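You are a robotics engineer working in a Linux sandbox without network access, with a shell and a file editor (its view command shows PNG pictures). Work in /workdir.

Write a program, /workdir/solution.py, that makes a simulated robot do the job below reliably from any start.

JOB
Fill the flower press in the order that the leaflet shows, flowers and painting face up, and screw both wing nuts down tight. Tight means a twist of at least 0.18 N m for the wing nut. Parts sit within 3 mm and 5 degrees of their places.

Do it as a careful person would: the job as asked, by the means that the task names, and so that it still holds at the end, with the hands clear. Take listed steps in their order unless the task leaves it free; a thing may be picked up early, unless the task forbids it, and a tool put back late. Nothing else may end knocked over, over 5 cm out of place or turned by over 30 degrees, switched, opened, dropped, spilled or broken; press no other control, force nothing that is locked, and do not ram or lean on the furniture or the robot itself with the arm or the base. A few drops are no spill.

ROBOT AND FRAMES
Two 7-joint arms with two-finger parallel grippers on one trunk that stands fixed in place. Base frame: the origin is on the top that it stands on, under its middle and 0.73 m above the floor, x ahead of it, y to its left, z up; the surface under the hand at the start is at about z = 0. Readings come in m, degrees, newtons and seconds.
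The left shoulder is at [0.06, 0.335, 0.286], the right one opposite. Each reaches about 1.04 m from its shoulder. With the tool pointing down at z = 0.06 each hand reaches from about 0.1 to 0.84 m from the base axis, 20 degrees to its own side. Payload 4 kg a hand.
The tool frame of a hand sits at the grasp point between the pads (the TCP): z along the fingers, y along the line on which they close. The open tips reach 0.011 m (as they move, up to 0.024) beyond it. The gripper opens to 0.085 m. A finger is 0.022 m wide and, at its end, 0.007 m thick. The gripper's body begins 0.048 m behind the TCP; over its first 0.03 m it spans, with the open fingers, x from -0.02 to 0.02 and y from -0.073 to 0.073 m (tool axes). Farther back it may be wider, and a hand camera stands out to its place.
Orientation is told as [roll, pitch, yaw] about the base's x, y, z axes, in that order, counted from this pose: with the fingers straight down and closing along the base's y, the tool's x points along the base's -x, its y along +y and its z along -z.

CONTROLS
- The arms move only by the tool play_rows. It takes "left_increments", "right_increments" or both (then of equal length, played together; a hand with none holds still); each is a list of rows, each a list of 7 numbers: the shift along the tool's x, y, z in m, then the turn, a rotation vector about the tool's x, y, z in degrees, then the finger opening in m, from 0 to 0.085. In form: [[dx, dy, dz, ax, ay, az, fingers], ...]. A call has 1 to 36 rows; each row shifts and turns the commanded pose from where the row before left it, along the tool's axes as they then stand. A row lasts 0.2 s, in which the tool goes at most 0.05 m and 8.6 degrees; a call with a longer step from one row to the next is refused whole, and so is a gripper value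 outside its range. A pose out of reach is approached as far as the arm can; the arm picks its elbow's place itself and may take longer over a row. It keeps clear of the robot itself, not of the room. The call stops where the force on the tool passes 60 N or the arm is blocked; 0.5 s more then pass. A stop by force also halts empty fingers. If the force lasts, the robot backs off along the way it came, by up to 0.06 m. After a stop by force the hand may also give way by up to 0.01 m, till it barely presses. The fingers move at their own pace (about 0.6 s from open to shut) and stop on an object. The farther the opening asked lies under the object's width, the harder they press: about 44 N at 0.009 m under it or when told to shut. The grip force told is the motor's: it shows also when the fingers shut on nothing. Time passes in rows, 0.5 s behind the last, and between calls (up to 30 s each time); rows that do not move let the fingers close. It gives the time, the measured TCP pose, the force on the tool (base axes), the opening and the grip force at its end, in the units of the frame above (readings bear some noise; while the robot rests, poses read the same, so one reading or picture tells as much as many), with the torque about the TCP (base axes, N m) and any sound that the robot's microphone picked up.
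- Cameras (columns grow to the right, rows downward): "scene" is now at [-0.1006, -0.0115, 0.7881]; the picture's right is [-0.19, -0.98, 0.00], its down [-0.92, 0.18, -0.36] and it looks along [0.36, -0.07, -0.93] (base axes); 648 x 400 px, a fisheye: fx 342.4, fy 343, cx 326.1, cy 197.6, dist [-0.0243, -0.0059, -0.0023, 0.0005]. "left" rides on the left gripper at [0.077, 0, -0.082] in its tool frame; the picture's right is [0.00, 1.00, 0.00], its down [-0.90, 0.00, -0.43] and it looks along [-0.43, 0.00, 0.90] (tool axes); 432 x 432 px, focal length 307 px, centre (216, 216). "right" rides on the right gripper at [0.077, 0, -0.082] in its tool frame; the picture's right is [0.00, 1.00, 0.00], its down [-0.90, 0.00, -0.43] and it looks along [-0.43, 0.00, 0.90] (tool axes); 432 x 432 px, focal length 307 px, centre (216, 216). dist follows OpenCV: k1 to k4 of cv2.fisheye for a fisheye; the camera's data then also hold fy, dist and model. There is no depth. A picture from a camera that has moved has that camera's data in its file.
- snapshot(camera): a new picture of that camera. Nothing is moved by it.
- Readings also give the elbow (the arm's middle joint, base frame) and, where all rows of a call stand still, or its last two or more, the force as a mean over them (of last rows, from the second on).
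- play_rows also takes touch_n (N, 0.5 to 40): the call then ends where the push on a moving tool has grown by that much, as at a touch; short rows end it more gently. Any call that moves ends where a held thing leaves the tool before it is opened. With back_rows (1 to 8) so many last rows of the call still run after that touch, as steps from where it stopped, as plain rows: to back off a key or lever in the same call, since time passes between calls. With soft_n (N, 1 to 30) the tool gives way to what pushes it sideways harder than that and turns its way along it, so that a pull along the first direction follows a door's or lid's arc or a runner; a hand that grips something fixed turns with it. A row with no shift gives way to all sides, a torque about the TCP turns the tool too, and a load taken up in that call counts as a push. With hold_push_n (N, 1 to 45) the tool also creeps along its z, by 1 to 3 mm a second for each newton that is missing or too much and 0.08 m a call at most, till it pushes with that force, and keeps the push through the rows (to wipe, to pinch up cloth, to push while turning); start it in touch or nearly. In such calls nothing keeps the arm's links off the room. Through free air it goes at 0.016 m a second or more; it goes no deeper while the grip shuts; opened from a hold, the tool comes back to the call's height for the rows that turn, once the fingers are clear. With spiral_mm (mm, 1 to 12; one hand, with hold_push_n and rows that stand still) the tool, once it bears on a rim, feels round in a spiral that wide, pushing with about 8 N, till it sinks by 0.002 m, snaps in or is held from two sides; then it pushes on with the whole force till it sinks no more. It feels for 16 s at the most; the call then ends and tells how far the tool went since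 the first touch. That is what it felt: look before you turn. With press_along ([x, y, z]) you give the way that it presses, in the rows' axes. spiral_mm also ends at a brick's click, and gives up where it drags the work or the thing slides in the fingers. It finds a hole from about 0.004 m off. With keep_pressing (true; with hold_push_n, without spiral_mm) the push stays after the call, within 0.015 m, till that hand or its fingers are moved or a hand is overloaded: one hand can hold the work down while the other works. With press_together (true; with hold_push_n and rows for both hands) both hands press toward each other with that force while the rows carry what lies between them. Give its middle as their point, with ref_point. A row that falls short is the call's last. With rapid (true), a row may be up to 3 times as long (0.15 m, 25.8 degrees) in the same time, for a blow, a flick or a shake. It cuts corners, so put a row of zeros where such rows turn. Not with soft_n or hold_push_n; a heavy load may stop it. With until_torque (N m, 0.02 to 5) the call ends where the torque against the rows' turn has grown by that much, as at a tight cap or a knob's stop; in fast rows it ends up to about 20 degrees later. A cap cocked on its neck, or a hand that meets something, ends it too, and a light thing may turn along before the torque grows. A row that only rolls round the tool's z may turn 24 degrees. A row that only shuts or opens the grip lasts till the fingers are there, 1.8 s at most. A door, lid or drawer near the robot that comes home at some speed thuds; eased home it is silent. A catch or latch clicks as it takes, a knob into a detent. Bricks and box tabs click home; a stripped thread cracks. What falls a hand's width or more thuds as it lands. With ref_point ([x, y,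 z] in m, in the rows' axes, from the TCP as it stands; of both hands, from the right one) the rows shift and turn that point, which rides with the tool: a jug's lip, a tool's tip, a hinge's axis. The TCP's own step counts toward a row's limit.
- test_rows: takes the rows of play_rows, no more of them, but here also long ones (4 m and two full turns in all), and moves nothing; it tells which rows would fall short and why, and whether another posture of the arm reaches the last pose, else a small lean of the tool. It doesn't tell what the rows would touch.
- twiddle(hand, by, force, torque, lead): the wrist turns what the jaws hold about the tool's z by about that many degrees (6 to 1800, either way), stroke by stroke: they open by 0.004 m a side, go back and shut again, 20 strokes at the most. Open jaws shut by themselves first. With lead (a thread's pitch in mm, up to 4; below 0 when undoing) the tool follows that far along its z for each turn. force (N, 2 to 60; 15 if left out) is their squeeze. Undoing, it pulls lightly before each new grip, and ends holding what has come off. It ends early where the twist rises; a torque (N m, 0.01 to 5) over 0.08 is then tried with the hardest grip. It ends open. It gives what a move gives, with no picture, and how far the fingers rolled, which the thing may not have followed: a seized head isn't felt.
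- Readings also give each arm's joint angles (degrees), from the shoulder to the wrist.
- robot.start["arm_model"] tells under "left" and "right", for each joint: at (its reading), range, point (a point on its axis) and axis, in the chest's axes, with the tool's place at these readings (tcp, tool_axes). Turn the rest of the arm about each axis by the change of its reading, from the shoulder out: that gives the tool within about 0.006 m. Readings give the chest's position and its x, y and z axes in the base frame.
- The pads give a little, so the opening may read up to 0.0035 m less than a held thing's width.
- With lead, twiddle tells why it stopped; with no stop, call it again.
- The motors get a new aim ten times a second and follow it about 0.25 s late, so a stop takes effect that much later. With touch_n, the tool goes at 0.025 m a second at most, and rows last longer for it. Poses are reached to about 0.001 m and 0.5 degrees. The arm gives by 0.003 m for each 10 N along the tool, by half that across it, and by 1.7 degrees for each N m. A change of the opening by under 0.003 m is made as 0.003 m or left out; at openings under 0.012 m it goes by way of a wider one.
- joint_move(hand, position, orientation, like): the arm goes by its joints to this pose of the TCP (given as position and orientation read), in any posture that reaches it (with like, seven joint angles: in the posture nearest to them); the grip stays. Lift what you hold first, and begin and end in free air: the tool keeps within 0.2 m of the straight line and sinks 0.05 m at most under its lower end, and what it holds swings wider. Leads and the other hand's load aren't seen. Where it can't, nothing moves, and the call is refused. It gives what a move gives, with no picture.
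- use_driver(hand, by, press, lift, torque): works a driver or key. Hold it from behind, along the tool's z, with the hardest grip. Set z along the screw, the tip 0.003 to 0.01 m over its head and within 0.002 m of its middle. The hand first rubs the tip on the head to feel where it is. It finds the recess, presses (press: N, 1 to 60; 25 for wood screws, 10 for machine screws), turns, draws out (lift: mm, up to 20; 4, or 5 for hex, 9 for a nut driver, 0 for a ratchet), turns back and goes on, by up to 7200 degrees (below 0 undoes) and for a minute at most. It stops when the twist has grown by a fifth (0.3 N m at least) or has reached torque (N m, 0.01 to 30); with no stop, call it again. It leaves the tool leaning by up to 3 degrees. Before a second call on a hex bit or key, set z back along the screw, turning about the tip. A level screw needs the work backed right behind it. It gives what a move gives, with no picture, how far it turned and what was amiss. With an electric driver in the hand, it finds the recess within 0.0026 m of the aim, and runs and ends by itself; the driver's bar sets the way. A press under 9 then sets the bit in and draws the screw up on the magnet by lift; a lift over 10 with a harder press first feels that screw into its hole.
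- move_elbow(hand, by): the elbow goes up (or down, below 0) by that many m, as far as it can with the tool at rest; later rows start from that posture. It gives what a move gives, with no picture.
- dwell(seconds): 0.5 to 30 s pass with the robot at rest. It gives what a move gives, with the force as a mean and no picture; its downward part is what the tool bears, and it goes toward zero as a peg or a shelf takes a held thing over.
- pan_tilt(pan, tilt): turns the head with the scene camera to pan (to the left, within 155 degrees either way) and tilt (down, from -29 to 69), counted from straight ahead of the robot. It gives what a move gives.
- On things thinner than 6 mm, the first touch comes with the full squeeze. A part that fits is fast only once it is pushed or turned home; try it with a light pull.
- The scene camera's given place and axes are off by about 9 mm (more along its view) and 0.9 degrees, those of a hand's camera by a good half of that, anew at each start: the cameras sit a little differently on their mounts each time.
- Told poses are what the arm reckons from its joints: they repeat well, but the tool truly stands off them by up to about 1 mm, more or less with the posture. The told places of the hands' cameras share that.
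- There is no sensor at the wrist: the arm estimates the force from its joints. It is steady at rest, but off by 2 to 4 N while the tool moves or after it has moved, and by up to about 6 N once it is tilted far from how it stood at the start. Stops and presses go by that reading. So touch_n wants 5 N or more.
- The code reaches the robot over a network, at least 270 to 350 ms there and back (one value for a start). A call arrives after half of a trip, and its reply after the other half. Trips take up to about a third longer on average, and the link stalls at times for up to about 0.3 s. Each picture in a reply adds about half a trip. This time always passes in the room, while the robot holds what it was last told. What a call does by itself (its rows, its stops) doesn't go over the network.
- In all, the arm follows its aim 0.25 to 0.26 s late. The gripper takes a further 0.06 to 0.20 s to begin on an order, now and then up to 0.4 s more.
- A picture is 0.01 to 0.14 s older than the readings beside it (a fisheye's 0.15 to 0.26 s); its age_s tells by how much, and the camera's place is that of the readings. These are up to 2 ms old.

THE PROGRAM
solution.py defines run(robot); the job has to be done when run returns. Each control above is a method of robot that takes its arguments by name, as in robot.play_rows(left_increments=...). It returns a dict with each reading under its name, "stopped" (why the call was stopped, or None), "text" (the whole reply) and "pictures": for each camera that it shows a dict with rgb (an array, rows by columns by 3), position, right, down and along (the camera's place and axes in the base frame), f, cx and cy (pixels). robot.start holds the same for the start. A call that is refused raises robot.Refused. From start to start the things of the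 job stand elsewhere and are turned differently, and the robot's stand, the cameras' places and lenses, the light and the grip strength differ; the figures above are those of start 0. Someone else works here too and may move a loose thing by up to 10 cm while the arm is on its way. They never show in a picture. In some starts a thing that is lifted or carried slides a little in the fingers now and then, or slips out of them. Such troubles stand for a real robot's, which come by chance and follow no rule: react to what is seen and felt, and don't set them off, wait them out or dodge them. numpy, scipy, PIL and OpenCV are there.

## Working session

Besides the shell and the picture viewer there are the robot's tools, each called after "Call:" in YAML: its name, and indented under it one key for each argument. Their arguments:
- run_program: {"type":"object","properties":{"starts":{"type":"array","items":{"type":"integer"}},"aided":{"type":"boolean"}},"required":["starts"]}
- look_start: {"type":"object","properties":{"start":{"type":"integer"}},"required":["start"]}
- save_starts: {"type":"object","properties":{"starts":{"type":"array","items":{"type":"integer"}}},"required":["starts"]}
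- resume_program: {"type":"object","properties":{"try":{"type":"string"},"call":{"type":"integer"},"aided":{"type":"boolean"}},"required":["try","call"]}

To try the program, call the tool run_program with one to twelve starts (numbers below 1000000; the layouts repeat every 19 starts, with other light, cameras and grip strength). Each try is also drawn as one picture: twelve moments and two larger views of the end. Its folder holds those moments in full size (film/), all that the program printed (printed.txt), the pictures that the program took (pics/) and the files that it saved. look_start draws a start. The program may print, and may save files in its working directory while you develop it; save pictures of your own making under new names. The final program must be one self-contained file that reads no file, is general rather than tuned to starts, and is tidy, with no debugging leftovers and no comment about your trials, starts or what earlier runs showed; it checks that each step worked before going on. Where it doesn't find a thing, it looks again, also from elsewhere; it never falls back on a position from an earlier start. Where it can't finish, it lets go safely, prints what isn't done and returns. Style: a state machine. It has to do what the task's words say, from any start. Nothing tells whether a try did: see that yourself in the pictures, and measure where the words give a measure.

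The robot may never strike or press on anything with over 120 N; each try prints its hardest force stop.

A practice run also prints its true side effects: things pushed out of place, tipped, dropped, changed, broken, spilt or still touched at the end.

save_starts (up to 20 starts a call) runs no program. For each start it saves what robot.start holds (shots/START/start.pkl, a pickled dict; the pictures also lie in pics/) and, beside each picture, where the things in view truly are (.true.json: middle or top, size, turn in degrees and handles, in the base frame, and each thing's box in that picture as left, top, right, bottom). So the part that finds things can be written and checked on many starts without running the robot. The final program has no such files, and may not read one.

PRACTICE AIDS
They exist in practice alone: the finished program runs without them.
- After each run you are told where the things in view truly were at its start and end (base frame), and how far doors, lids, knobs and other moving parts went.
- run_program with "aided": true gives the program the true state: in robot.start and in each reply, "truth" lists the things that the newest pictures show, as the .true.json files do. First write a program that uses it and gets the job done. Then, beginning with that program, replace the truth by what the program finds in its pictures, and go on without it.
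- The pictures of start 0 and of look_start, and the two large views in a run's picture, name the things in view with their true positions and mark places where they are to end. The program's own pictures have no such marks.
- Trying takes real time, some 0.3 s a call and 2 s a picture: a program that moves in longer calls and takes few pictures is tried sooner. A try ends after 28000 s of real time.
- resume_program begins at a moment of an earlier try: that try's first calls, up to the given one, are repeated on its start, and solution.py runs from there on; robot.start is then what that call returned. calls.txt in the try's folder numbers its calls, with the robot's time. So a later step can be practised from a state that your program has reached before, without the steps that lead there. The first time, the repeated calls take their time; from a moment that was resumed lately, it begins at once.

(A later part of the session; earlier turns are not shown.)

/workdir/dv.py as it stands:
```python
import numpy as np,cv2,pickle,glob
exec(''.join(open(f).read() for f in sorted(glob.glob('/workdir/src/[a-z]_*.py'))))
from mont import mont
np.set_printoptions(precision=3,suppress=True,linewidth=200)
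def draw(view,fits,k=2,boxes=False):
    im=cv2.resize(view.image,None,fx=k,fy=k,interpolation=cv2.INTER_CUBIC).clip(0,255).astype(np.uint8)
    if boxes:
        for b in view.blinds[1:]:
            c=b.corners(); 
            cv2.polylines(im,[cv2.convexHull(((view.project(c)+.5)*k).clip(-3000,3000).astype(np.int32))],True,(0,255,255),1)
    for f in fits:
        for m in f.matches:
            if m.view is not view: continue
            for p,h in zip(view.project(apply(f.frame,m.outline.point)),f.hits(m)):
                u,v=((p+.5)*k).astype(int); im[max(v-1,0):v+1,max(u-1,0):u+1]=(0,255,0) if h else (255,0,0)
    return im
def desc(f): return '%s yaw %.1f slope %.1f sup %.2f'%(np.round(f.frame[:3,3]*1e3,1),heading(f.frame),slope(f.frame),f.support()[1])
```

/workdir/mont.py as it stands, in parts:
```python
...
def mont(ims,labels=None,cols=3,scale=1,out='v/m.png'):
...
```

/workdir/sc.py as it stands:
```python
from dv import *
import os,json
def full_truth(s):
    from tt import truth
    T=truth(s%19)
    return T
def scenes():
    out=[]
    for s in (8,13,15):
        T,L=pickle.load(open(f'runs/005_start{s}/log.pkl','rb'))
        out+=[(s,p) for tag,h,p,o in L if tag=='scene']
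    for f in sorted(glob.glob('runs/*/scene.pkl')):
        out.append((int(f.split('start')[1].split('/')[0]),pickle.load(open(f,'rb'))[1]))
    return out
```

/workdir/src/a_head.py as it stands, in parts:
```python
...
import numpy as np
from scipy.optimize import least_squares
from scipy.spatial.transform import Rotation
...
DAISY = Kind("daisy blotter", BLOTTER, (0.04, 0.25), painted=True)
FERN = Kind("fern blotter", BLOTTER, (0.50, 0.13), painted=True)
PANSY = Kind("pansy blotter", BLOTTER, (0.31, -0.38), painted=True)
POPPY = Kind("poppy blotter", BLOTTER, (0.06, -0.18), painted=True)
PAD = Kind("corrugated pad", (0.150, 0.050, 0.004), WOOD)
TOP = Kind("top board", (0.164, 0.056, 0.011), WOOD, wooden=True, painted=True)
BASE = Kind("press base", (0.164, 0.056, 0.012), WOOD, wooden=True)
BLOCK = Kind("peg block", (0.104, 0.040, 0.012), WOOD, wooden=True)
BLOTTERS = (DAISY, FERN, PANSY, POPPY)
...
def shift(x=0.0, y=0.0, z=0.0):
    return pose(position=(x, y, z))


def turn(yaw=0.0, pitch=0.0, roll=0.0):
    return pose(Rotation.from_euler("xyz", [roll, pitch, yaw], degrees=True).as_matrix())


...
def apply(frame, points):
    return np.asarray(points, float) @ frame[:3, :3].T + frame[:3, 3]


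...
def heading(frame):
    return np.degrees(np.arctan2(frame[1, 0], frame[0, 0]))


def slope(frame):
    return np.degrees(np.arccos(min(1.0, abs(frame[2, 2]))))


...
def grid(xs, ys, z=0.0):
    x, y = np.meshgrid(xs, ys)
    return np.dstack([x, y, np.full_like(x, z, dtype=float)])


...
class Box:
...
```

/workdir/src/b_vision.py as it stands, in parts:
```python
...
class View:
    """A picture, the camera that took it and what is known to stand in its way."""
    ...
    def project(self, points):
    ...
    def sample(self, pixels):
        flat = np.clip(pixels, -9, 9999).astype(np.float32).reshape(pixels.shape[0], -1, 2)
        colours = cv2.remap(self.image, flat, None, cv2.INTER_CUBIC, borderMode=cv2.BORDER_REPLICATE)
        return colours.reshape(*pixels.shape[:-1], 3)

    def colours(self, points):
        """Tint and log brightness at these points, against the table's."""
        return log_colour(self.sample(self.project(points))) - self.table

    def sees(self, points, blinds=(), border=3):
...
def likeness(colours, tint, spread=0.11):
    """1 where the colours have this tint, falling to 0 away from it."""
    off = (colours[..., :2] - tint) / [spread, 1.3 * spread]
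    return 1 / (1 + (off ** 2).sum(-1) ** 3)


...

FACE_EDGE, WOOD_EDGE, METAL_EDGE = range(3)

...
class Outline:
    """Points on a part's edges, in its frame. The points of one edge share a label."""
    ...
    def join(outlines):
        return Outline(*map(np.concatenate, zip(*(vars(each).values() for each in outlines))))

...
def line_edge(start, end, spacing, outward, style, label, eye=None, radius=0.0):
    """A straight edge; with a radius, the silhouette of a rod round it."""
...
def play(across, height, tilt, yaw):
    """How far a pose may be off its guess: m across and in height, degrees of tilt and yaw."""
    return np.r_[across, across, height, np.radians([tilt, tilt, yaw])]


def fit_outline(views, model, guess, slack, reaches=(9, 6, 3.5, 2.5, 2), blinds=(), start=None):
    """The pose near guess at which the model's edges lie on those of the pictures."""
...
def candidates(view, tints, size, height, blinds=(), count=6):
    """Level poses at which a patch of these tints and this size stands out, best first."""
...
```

View /workdir/v/m.png

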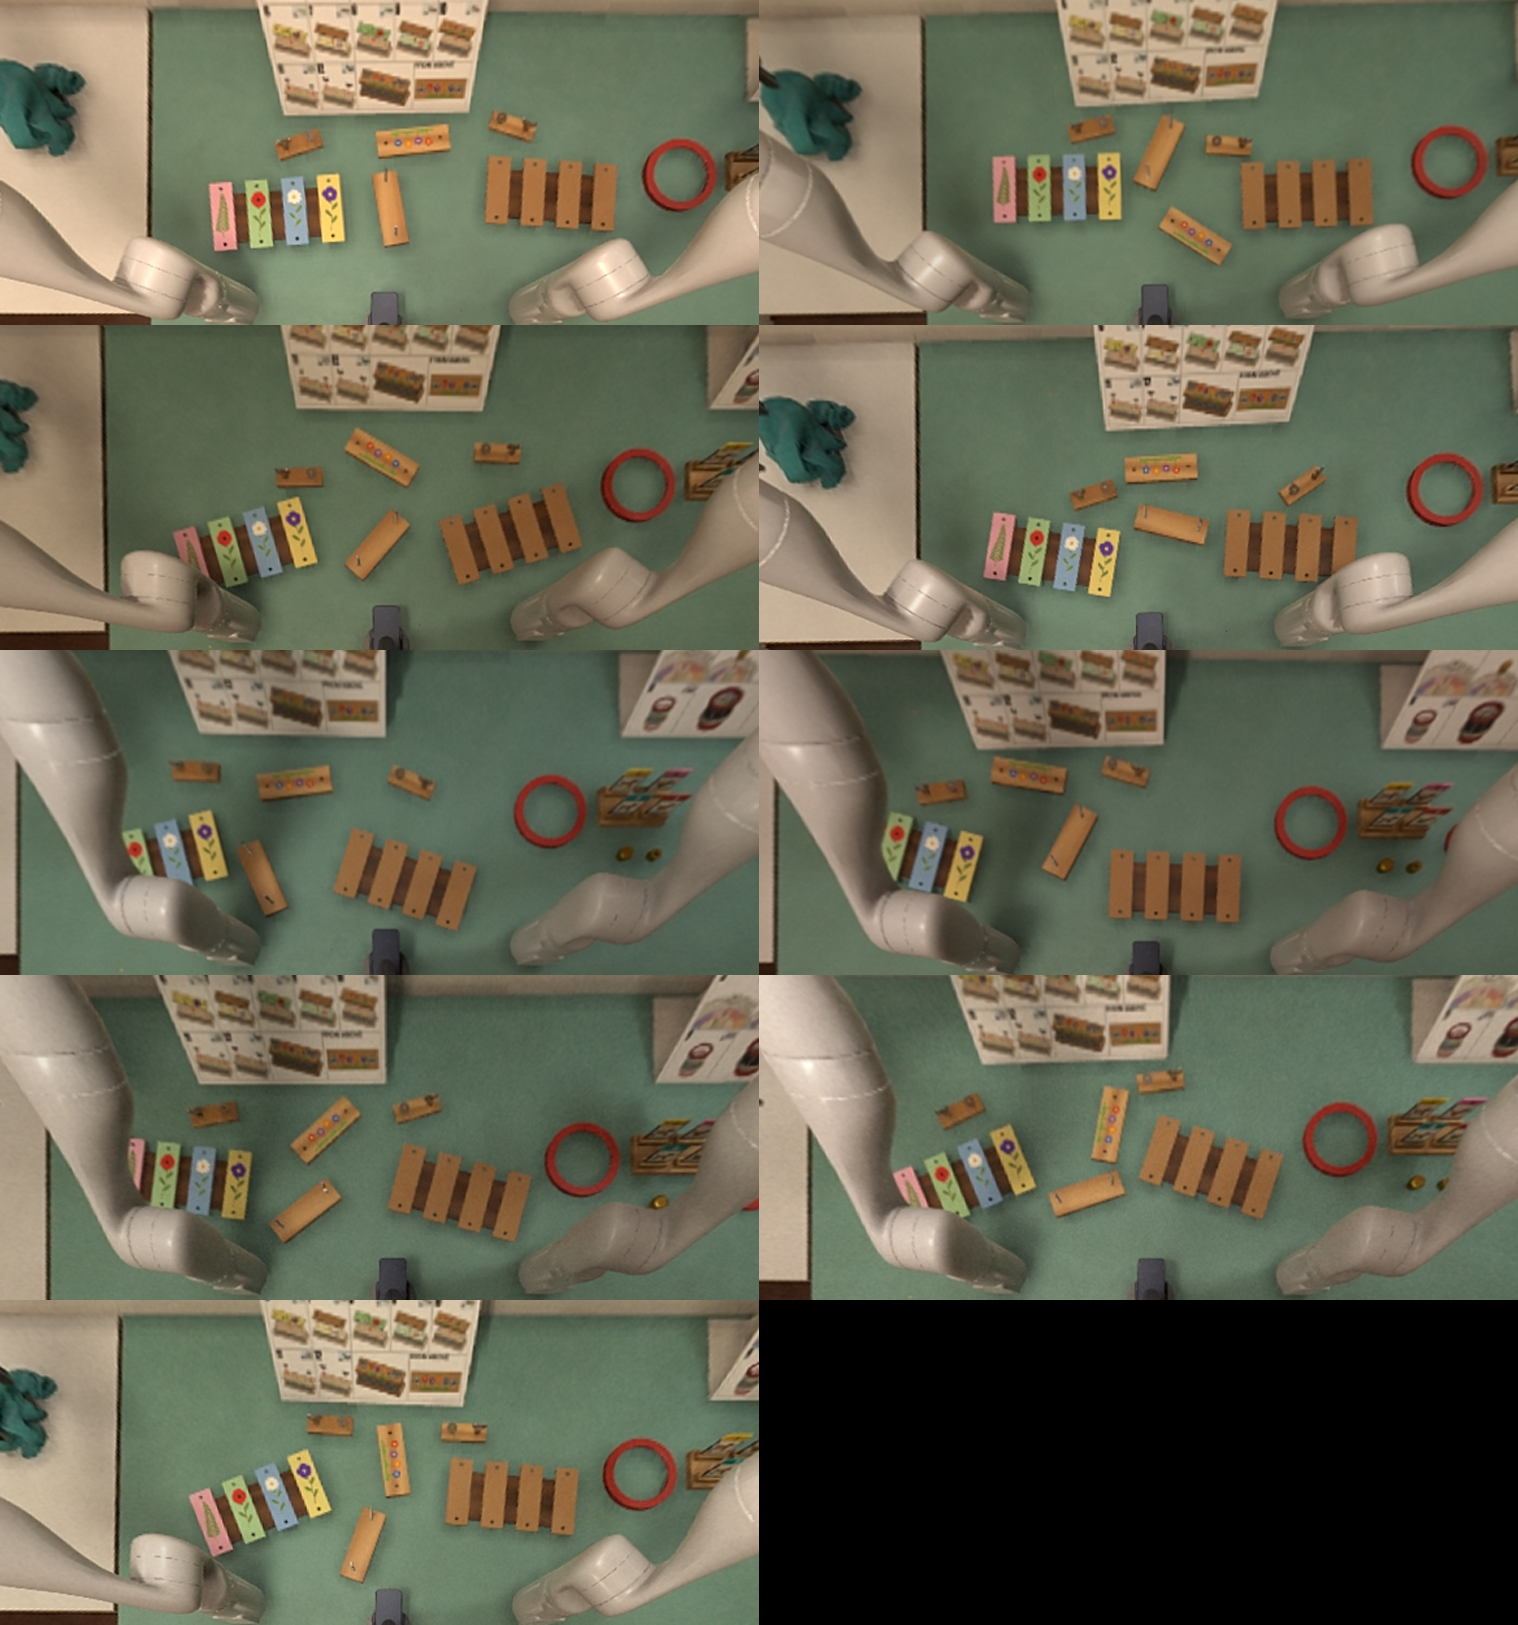

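```bash
cd /workdir && cat > src/c_leaflet.py <<'E'


# ---------------------------------------------------------------- the leaflet

PAPER = (0.27, 0.04)
LEAFLET_WIDTH, LEAFLET_LENGTH, LEAFLET_SLOPE = 0.42, 0.297, 63.0


def find_leaflet(view):
    """The frame of the leaflet's face, or None: in the middle of its foot, x up the page."""
    points = grid(np.arange(0.35, 0.68, 0.003), np.arange(-0.7, 0.7, 0.003))
    paper = (likeness(view.colours(points), PAPER) > 0.5) & view.sees(points)
    feet = []
    for contour in cv2.findContours(paper.astype(np.uint8), cv2.RETR_EXTERNAL, cv2.CHAIN_APPROX_SIMPLE)[0]:
        columns, rows = cv2.approxPolyDP(cv2.convexHull(contour), 3, True)[:, 0].T
        corners = points[rows, columns]
        for first, second in zip(corners, np.roll(corners, 1, 0)):
            along, middle = (second - first) * np.sign(second[1] - first[1]), (first + second) / 2
            if abs(np.linalg.norm(along) - LEAFLET_WIDTH) < 0.035 and middle[0] < 0.65:
                yaw = np.degrees(np.arctan2(-along[0], along[1]))
                feet.append(shift(*middle) @ turn(yaw, -LEAFLET_SLOPE))
    feet = [foot for foot in feet if abs(heading(foot)) < 35]
    if not feet:
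        return None
    foot = min(feet, key=lambda frame: abs(frame[1, 3]))
    corners = grid([0, LEAFLET_LENGTH], [-LEAFLET_WIDTH / 2, LEAFLET_WIDTH / 2]).reshape(4, 3)[[0, 1, 3, 2]]
    outline = Outline.join([line_edge(first, second, 0.006, first + second - 2 * corners.mean(0), RIM_EDGE, "rim")
                            for first, second in zip(corners, np.roll(corners, 1, 0))])
    fit = fit_outline([view], lambda eye: outline, foot, play(0.006, 0.002, 1.5, 1.5), (4, 3, 2))
    return fit.frame
E
sed -i 's/FACE_EDGE, WOOD_EDGE, METAL_EDGE = range(3)/FACE_EDGE, WOOD_EDGE, METAL_EDGE, RIM_EDGE = range(4)/' src/b_vision.py
cat > t8.py <<'E'
from sc import *
ims=[]
for s,p in scenes():
    v=View(p); f=find_leaflet(v)
    print(s,None if f is None else (f[:3,3],heading(f),slope(f)))
    if f is None: continue
    pts=apply(f,grid(np.arange(-.01,.31,.001),np.arange(-.22,.22,.001),0.0))
    im=v.sample(v.project(pts)).clip(0,255).astype(np.uint8)
    ims.append(np.ascontiguousarray(im.transpose(1,0,2)[::-1,::-1]))
mont(ims,None,3,1.2)
E
python3 t8.py
```

```text
8 (array([0.484, 0.032, 0.004]), np.float64(0.013583204159270144), np.float64(61.57591019481085))
13 (array([ 0.515, -0.04 , -0.004]), np.float64(3.727473122961988), np.float64(60.87775107856957))
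15 (array([0.548, 0.002, 0.007]), np.float64(-1.559322231536364), np.float64(62.72787104453248))
19 (array([ 0.516, -0.11 , -0.001]), np.float64(3.5025411571171414), np.float64(60.94304700483517))
20 (array([0.552, 0.222, 0.003]), np.float64(-2.001907953177485), np.float64(61.21517617203187))
21 (array([0.523, 0.187, 0.002]), np.float64(1.7138539796638306), np.float64(58.60077828376105))
22 (array([0.494, 0.223, 0.005]), np.float64(-1.4287313045681576), np.float64(61.91831050793144))
23 (array([0.547, 0.168, 0.004]), np.float64(1.2610681747699055), np.float64(62.52770422708747))
24 (array([0.51 , 0.041, 0.001]), np.float64(-1.600928132449515), np.float64(58.21576941238383))
```

View /workdir/v/m.png

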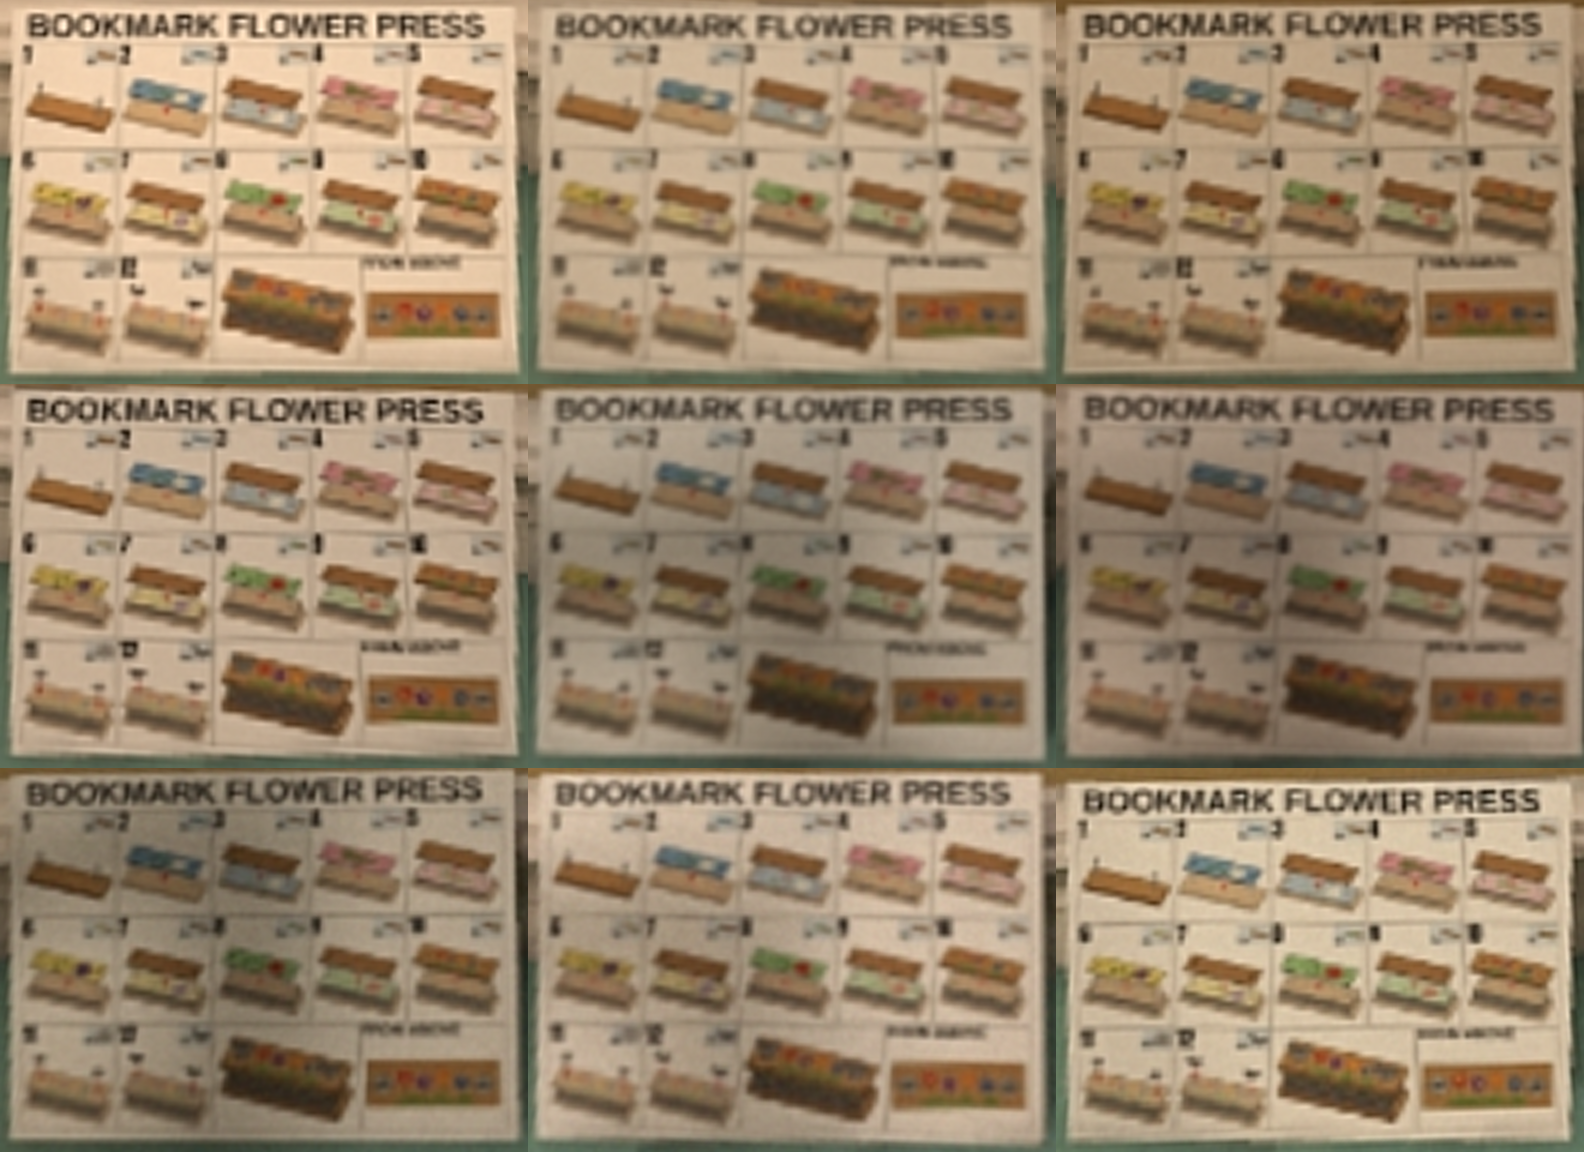

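```bash
cd /workdir && sed -i 's/0.42, 0.297, 63.0/0.42, 0.304, 60.5/' src/c_leaflet.py && sed -i 's/from scipy.optimize import least_squares/from scipy.optimize import least_squares, linear_sum_assignment/' src/a_head.py && cat >> src/c_leaflet.py <<'E'


def read_order(view, leaflet):
    """The layers in the leaflet's order, or None where its panels can't be made out.

    Panel 1 shows the base; each later one shows the next layer hovering over the press.
    """
    layers = [*BLOTTERS, PAD, PAD, PAD, PAD]
    shares = np.zeros((len(layers), len(layers)))
    for step in range(len(layers)):
        row, column = divmod(step + 1, 5)
        middle = leaflet @ shift(0.234 - 0.085 * row, 0.163 - 0.0815 * column) @ turn(-10)
        points = apply(middle, grid(np.linspace(-0.009, 0.009, 10), np.linspace(-0.028, 0.028, 24)))
        colours = view.colours(points)
        shares[step] = [likeness(colours, kind.tint).mean() for kind in layers]
    steps, chosen = linear_sum_assignment(-shares)
    read_order.shares=shares
    if shares[steps, chosen].min() < 0.15:
        return None
    return [layers[index] for index in chosen] + [TOP]
E
cat > t8.py <<'E'
from sc import *
for s,p in scenes():
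    v=View(p); f=find_leaflet(v); o=read_order(v,f)
    print(s,f[:3,3],'%.1f'%slope(f),o and [k.name[:4] for k in o]); 
    if s in(8,21,22): print(read_order.shares[:,:5].T.round(2))
E
python3 t8.py
cat > t9.py <<'E'
from sc import *
names={BASE:'flower press base',TOP:'painted top board'}
import time
for s,p in scenes():
    v=View(p); f=find_leaflet(v); T=full_truth(s)
    bl=[Box(f,(-.01,-.22,-.2),(.31,.22,.005))]
    print('--',s)
    t0=time.time()
    for k,h in ((PAD,.02),(TOP,.011),(BLOCK,.011),(DAISY,.019),(FERN,.019),(PANSY,.019),(POPPY,.019)):
        out=[]
        for g in candidates(v,[k.tint],k.size,h,bl,10):
            near=min(T,key=lambda t:np.hypot(*(g[:2,3]-t['centre'][:2]))+(.1 if t['name'] in('steel washer','wing nut','drying rest') else 0))
            d=np.hypot(*(g[:2,3]-near['centre'][:2]))
            out.append('%s(%.0f)'%(near['name'].split()[-1 if 'blotter' not in near['name'] else 0],d*1e3) if d<.035 else '?(%.2f,%.2f)'%tuple(g[:2,3]))
        print('  ',k.name[:5],*out)
    print(time.time()-t0)
E
python3 t9.py
```

```text
8 [ 0.487  0.032 -0.003] 63.9 ['dais', 'corr', 'fern', 'corr', 'pans', 'corr', 'popp', 'corr', 'top ']
[[0.29 0.   0.   0.   0.   0.   0.   0.  ]
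 [0.01 0.01 0.42 0.04 0.01 0.01 0.   0.  ]
 [0.   0.01 0.04 0.01 0.44 0.02 0.05 0.02]
 [0.01 0.   0.   0.   0.   0.   0.3  0.  ]
 [0.   0.55 0.03 0.53 0.09 0.61 0.06 0.6 ]]
13 [ 0.515 -0.04  -0.004] 60.5 ['dais', 'corr', 'fern', 'corr', 'pans', 'corr', 'popp', 'corr', 'top ']
15 [0.55  0.006 0.004] 59.5 ['dais', 'corr', 'fern', 'corr', 'pans', 'corr', 'popp', 'corr', 'top ']
19 [ 0.515 -0.11  -0.001] 60.5 ['dais', 'corr', 'fern', 'corr', 'pans', 'corr', 'popp', 'corr', 'top ']
20 [0.551 0.222 0.003] 60.6 ['dais', 'corr', 'fern', 'corr', 'pans', 'corr', 'popp', 'corr', 'top ']
21 [0.523 0.188 0.003] 57.9 ['dais', 'corr', 'fern', 'corr', 'pans', 'corr', 'popp', 'corr', 'top ']
[[0.24 0.   0.   0.   0.   0.   0.   0.  ]
 [0.   0.01 0.34 0.01 0.01 0.01 0.   0.01]
 [0.   0.01 0.01 0.01 0.33 0.01 0.04 0.01]
 [0.01 0.   0.   0.   0.   0.   0.26 0.  ]
 [0.   0.49 0.03 0.48 0.07 0.48 0.05 0.49]]
22 [0.494 0.222 0.006] 61.0 ['dais', 'corr', 'fern', 'corr', 'pans', 'corr', 'popp', 'corr', 'top ']
[[0.27 0.   0.   0.   0.   0.   0.   0.  ]
 [0.   0.01 0.41 0.01 0.05 0.01 0.   0.01]
 [0.   0.02 0.03 0.01 0.38 0.02 0.04 0.02]
 [0.01 0.   0.   0.   0.   0.   0.3  0.  ]
 [0.   0.5  0.03 0.56 0.04 0.51 0.05 0.54]]
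23 [0.547 0.168 0.005] 61.9 ['dais', 'corr', 'fern', 'corr', 'pans', 'corr', 'popp', 'corr', 'top ']
24 [ 0.513  0.041 -0.006] 60.4 ['dais', 'corr', 'fern', 'corr', 'pans', 'corr', 'popp', 'corr', 'top ']
-- 8
   corru pad(26) pad(23) pad(26) pad(24) base(31) block(34) ?(0.24,-0.43) ?(0.40,0.22) ?(0.40,-0.04) ?(0.24,-0.37)
   top b base(20) pad(18) pad(16) pad(19) pad(17) board(24) ?(0.35,0.01) ?(0.24,-0.44) ?(0.25,-0.36) ?(0.25,-0.29)
   peg b block(27) block(23) base(29) pad(15) pad(6) ?(0.26,-0.49) ?(0.28,-0.24) ?(0.23,0.00) poppy(28) pad(14)
   daisy daisy(21) ?(0.21,0.21)
   fern  fern(23) ?(0.29,0.38) ?(0.18,0.42) ?(0.20,0.37)
   pansy pansy(22) ?(0.22,0.13)
   poppy ?(0.20,0.29) poppy(27) ?(0.31,0.32) ?(0.32,0.26)
4.62948203086853
-- 13
   corru pad(9) pad(9) pad(9) pad(9) base(19) block(16) ?(0.24,-0.43) ?(0.24,-0.36) ?(0.24,-0.28) ?(0.34,-0.28)
   top b base(9) pad(14) pad(13) pad(14) pad(13) board(11) ?(0.25,-0.37) ?(0.25,-0.44) ?(0.24,-0.28) ?(0.34,-0.28)
   peg b block(10) block(17) base(32) ?(0.37,-0.81) ?(0.36,-0.02) pad(23) ?(0.32,-0.49) pad(28) pad(24) board(18)
   daisy daisy(14) ?(0.27,0.17)
   fern  fern(19) ?(0.35,0.33) ?(0.25,0.37) ?(0.26,0.32)
   pansy pansy(13) ?(0.27,0.09)
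   poppy ?(0.26,0.25) poppy(16) ?(0.37,0.23)
5.792389869689941
-- 15
   corru pad(12) pad(10) pad(13) pad(11) base(16) block(27) base(19) ?(0.23,-0.36) block(26) ?(0.19,-0.22)
   top b base(13) pad(14) pad(12) pad(14) pad(13) board(14) block(26) block(11) ?(0.24,-0.37) ?(0.29,-0.19)
   peg b block(13) block(14) base(33) base(30) pad(17) ?(0.25,-0.15) pad(13) ?(0.32,-0.39) ?(0.30,-0.31) ?(0.39,-0.03)
   daisy daisy(12) daisy(34)
   fern  fern(19)
   pansy pansy(15) ?(0.22,0.20)
   poppy ?(0.17,0.35) poppy(25) ?(0.28,0.42) ?(0.29,0.36)
7.307225465774536
-- 19
   corru pad(11) pad(6) pad(9) pad(5) base(18) nut(28) board(30) block(27) ?(0.18,-0.24) ?(0.18,-0.31)
   top b base(13) pad(6) pad(5) pad(4) pad(4) board(19) ?(0.18,-0.32) ?(0.19,-0.24) ?(0.28,-0.25) pad(33)
   peg b washer(21) block(19) pad(25) ?(0.38,-0.80) ?(0.28,-0.02) ?(0.27,-0.08) pad(18) pad(30) pad(24) pad(23)
   daisy daisy(17) ?(0.17,0.19)
   fern  fern(20) fern(33) ?(0.20,0.33)
   pansy pansy(15) ?(0.15,0.11)
   poppy poppy(17) ?(0.17,0.27)
4.829631090164185
-- 20
   corru pad(12) pad(12) pad(11) pad(12) base(5) block(20) ?(0.14,-0.09) board(2) ?(0.16,-0.02) ?(0.19,0.05)
   top b pad(14) pad(13) base(14) pad(14) pad(16) board(12) ?(0.17,-0.02) ?(0.14,-0.10) ?(0.19,0.06) block(29)
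   peg b block(14) ?(0.25,0.29) base(19) nut(17) pad(17) pad(31) pad(27) ?(0.28,0.08) ?(0.38,-0.49) base(14)
   daisy daisy(24) daisy(27)
   fern 
   pansy pansy(17) pansy(34)
   poppy ?(0.29,0.57) ?(0.32,0.61)
6.644940614700317
-- 21
   corru pad(20) pad(19) pad(18) pad(17) base(27) washer(34) ?(0.14,-0.13) base(4) ?(0.14,-0.06) ?(0.15,0.02)
   top b pad(15) pad(16) base(18) pad(17) pad(15) board(21) ?(0.15,-0.14) ?(0.15,-0.05) base(13) nut(26)
   peg b washer(34) block(18) pad(10) ?(0.18,0.07) pad(19) ?(0.27,0.18) base(18) ?(0.17,-0.18) ?(0.35,-0.49) ?(0.44,0.31)
   daisy daisy(23) ?(0.22,0.51) ?(0.21,0.54)
   fern 
   pansy pansy(21) ?(0.20,0.43)
   poppy ?(0.25,0.57) poppy(21) ?(0.35,0.58) ?(0.35,0.53)
6.715338468551636
-- 22
   corru pad(6) pad(11) pad(7) pad(9) base(13) block(17) ?(0.17,-0.22) ?(0.21,-0.07) ?(0.19,-0.15) ?(0.31,-0.10)
   top b pad(9) pad(14) base(3) pad(10) pad(12) board(3) ?(0.17,-0.22) ?(0.20,-0.14) ?(0.21,-0.07) ?(0.31,-0.10)
   peg b block(6) base(34) base(30) pad(31) pad(19) pad(24) ?(0.23,-0.29) block(1) ?(0.30,-0.65) ?(0.42,0.10)
   daisy daisy(1) ?(0.22,0.43)
   fern  fern(15)
   pansy pansy(1) ?(0.21,0.35)
   poppy poppy(6) ?(0.23,0.51) ?(0.35,0.52) ?(0.35,0.47)
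9.636158227920532
-- 23
   corru pad(7) pad(7) pad(7) pad(7) base(15) block(20) board(19) ?(0.22,-0.20) ?(0.27,-0.05) washer(13)
   top b base(4) pad(11) pad(9) pad(11) pad(9) board(8) ?(0.25,-0.13) ?(0.23,-0.20) ?(0.28,-0.05) ?(0.48,0.02)
   peg b block(5) washer(26) ?(0.24,0.11) base(28) pad(30) pad(34) pad(24) pad(18) ?(0.37,-0.56) ?(0.36,0.09)
   daisy daisy(4) ?(0.24,0.36)
   fern  fern(11)
   pansy pansy(4) ?(0.27,0.29)
   poppy ?(0.21,0.44) poppy(11) ?(0.31,0.51) ?(0.31,0.46)
9.219618320465088
-- 24
   corru pad(21) pad(20) pad(20) pad(21) base(25) ?(0.23,-0.34) board(20) block(31) ?(0.24,-0.20) ?(0.43,-0.17)
   top b base(18) pad(15) pad(15) pad(15) pad(14) board(21) ?(0.24,-0.35) ?(0.37,-0.17) ?(0.25,-0.20) ?(0.24,-0.28)
   peg b ?(0.44,-0.17) block(22) pad(9) ?(0.28,-0.15) pad(9) base(18) ?(0.25,-0.40) ?(0.34,-0.02) ?(0.15,0.06) pad(11)
   daisy daisy(15) ?(0.25,0.24)
   fern  fern(16) ?(0.28,0.42) ?(0.20,0.38)
   pansy pansy(19) ?(0.27,0.17)
   poppy ?(0.21,0.31) poppy(15)
7.976221799850464
```

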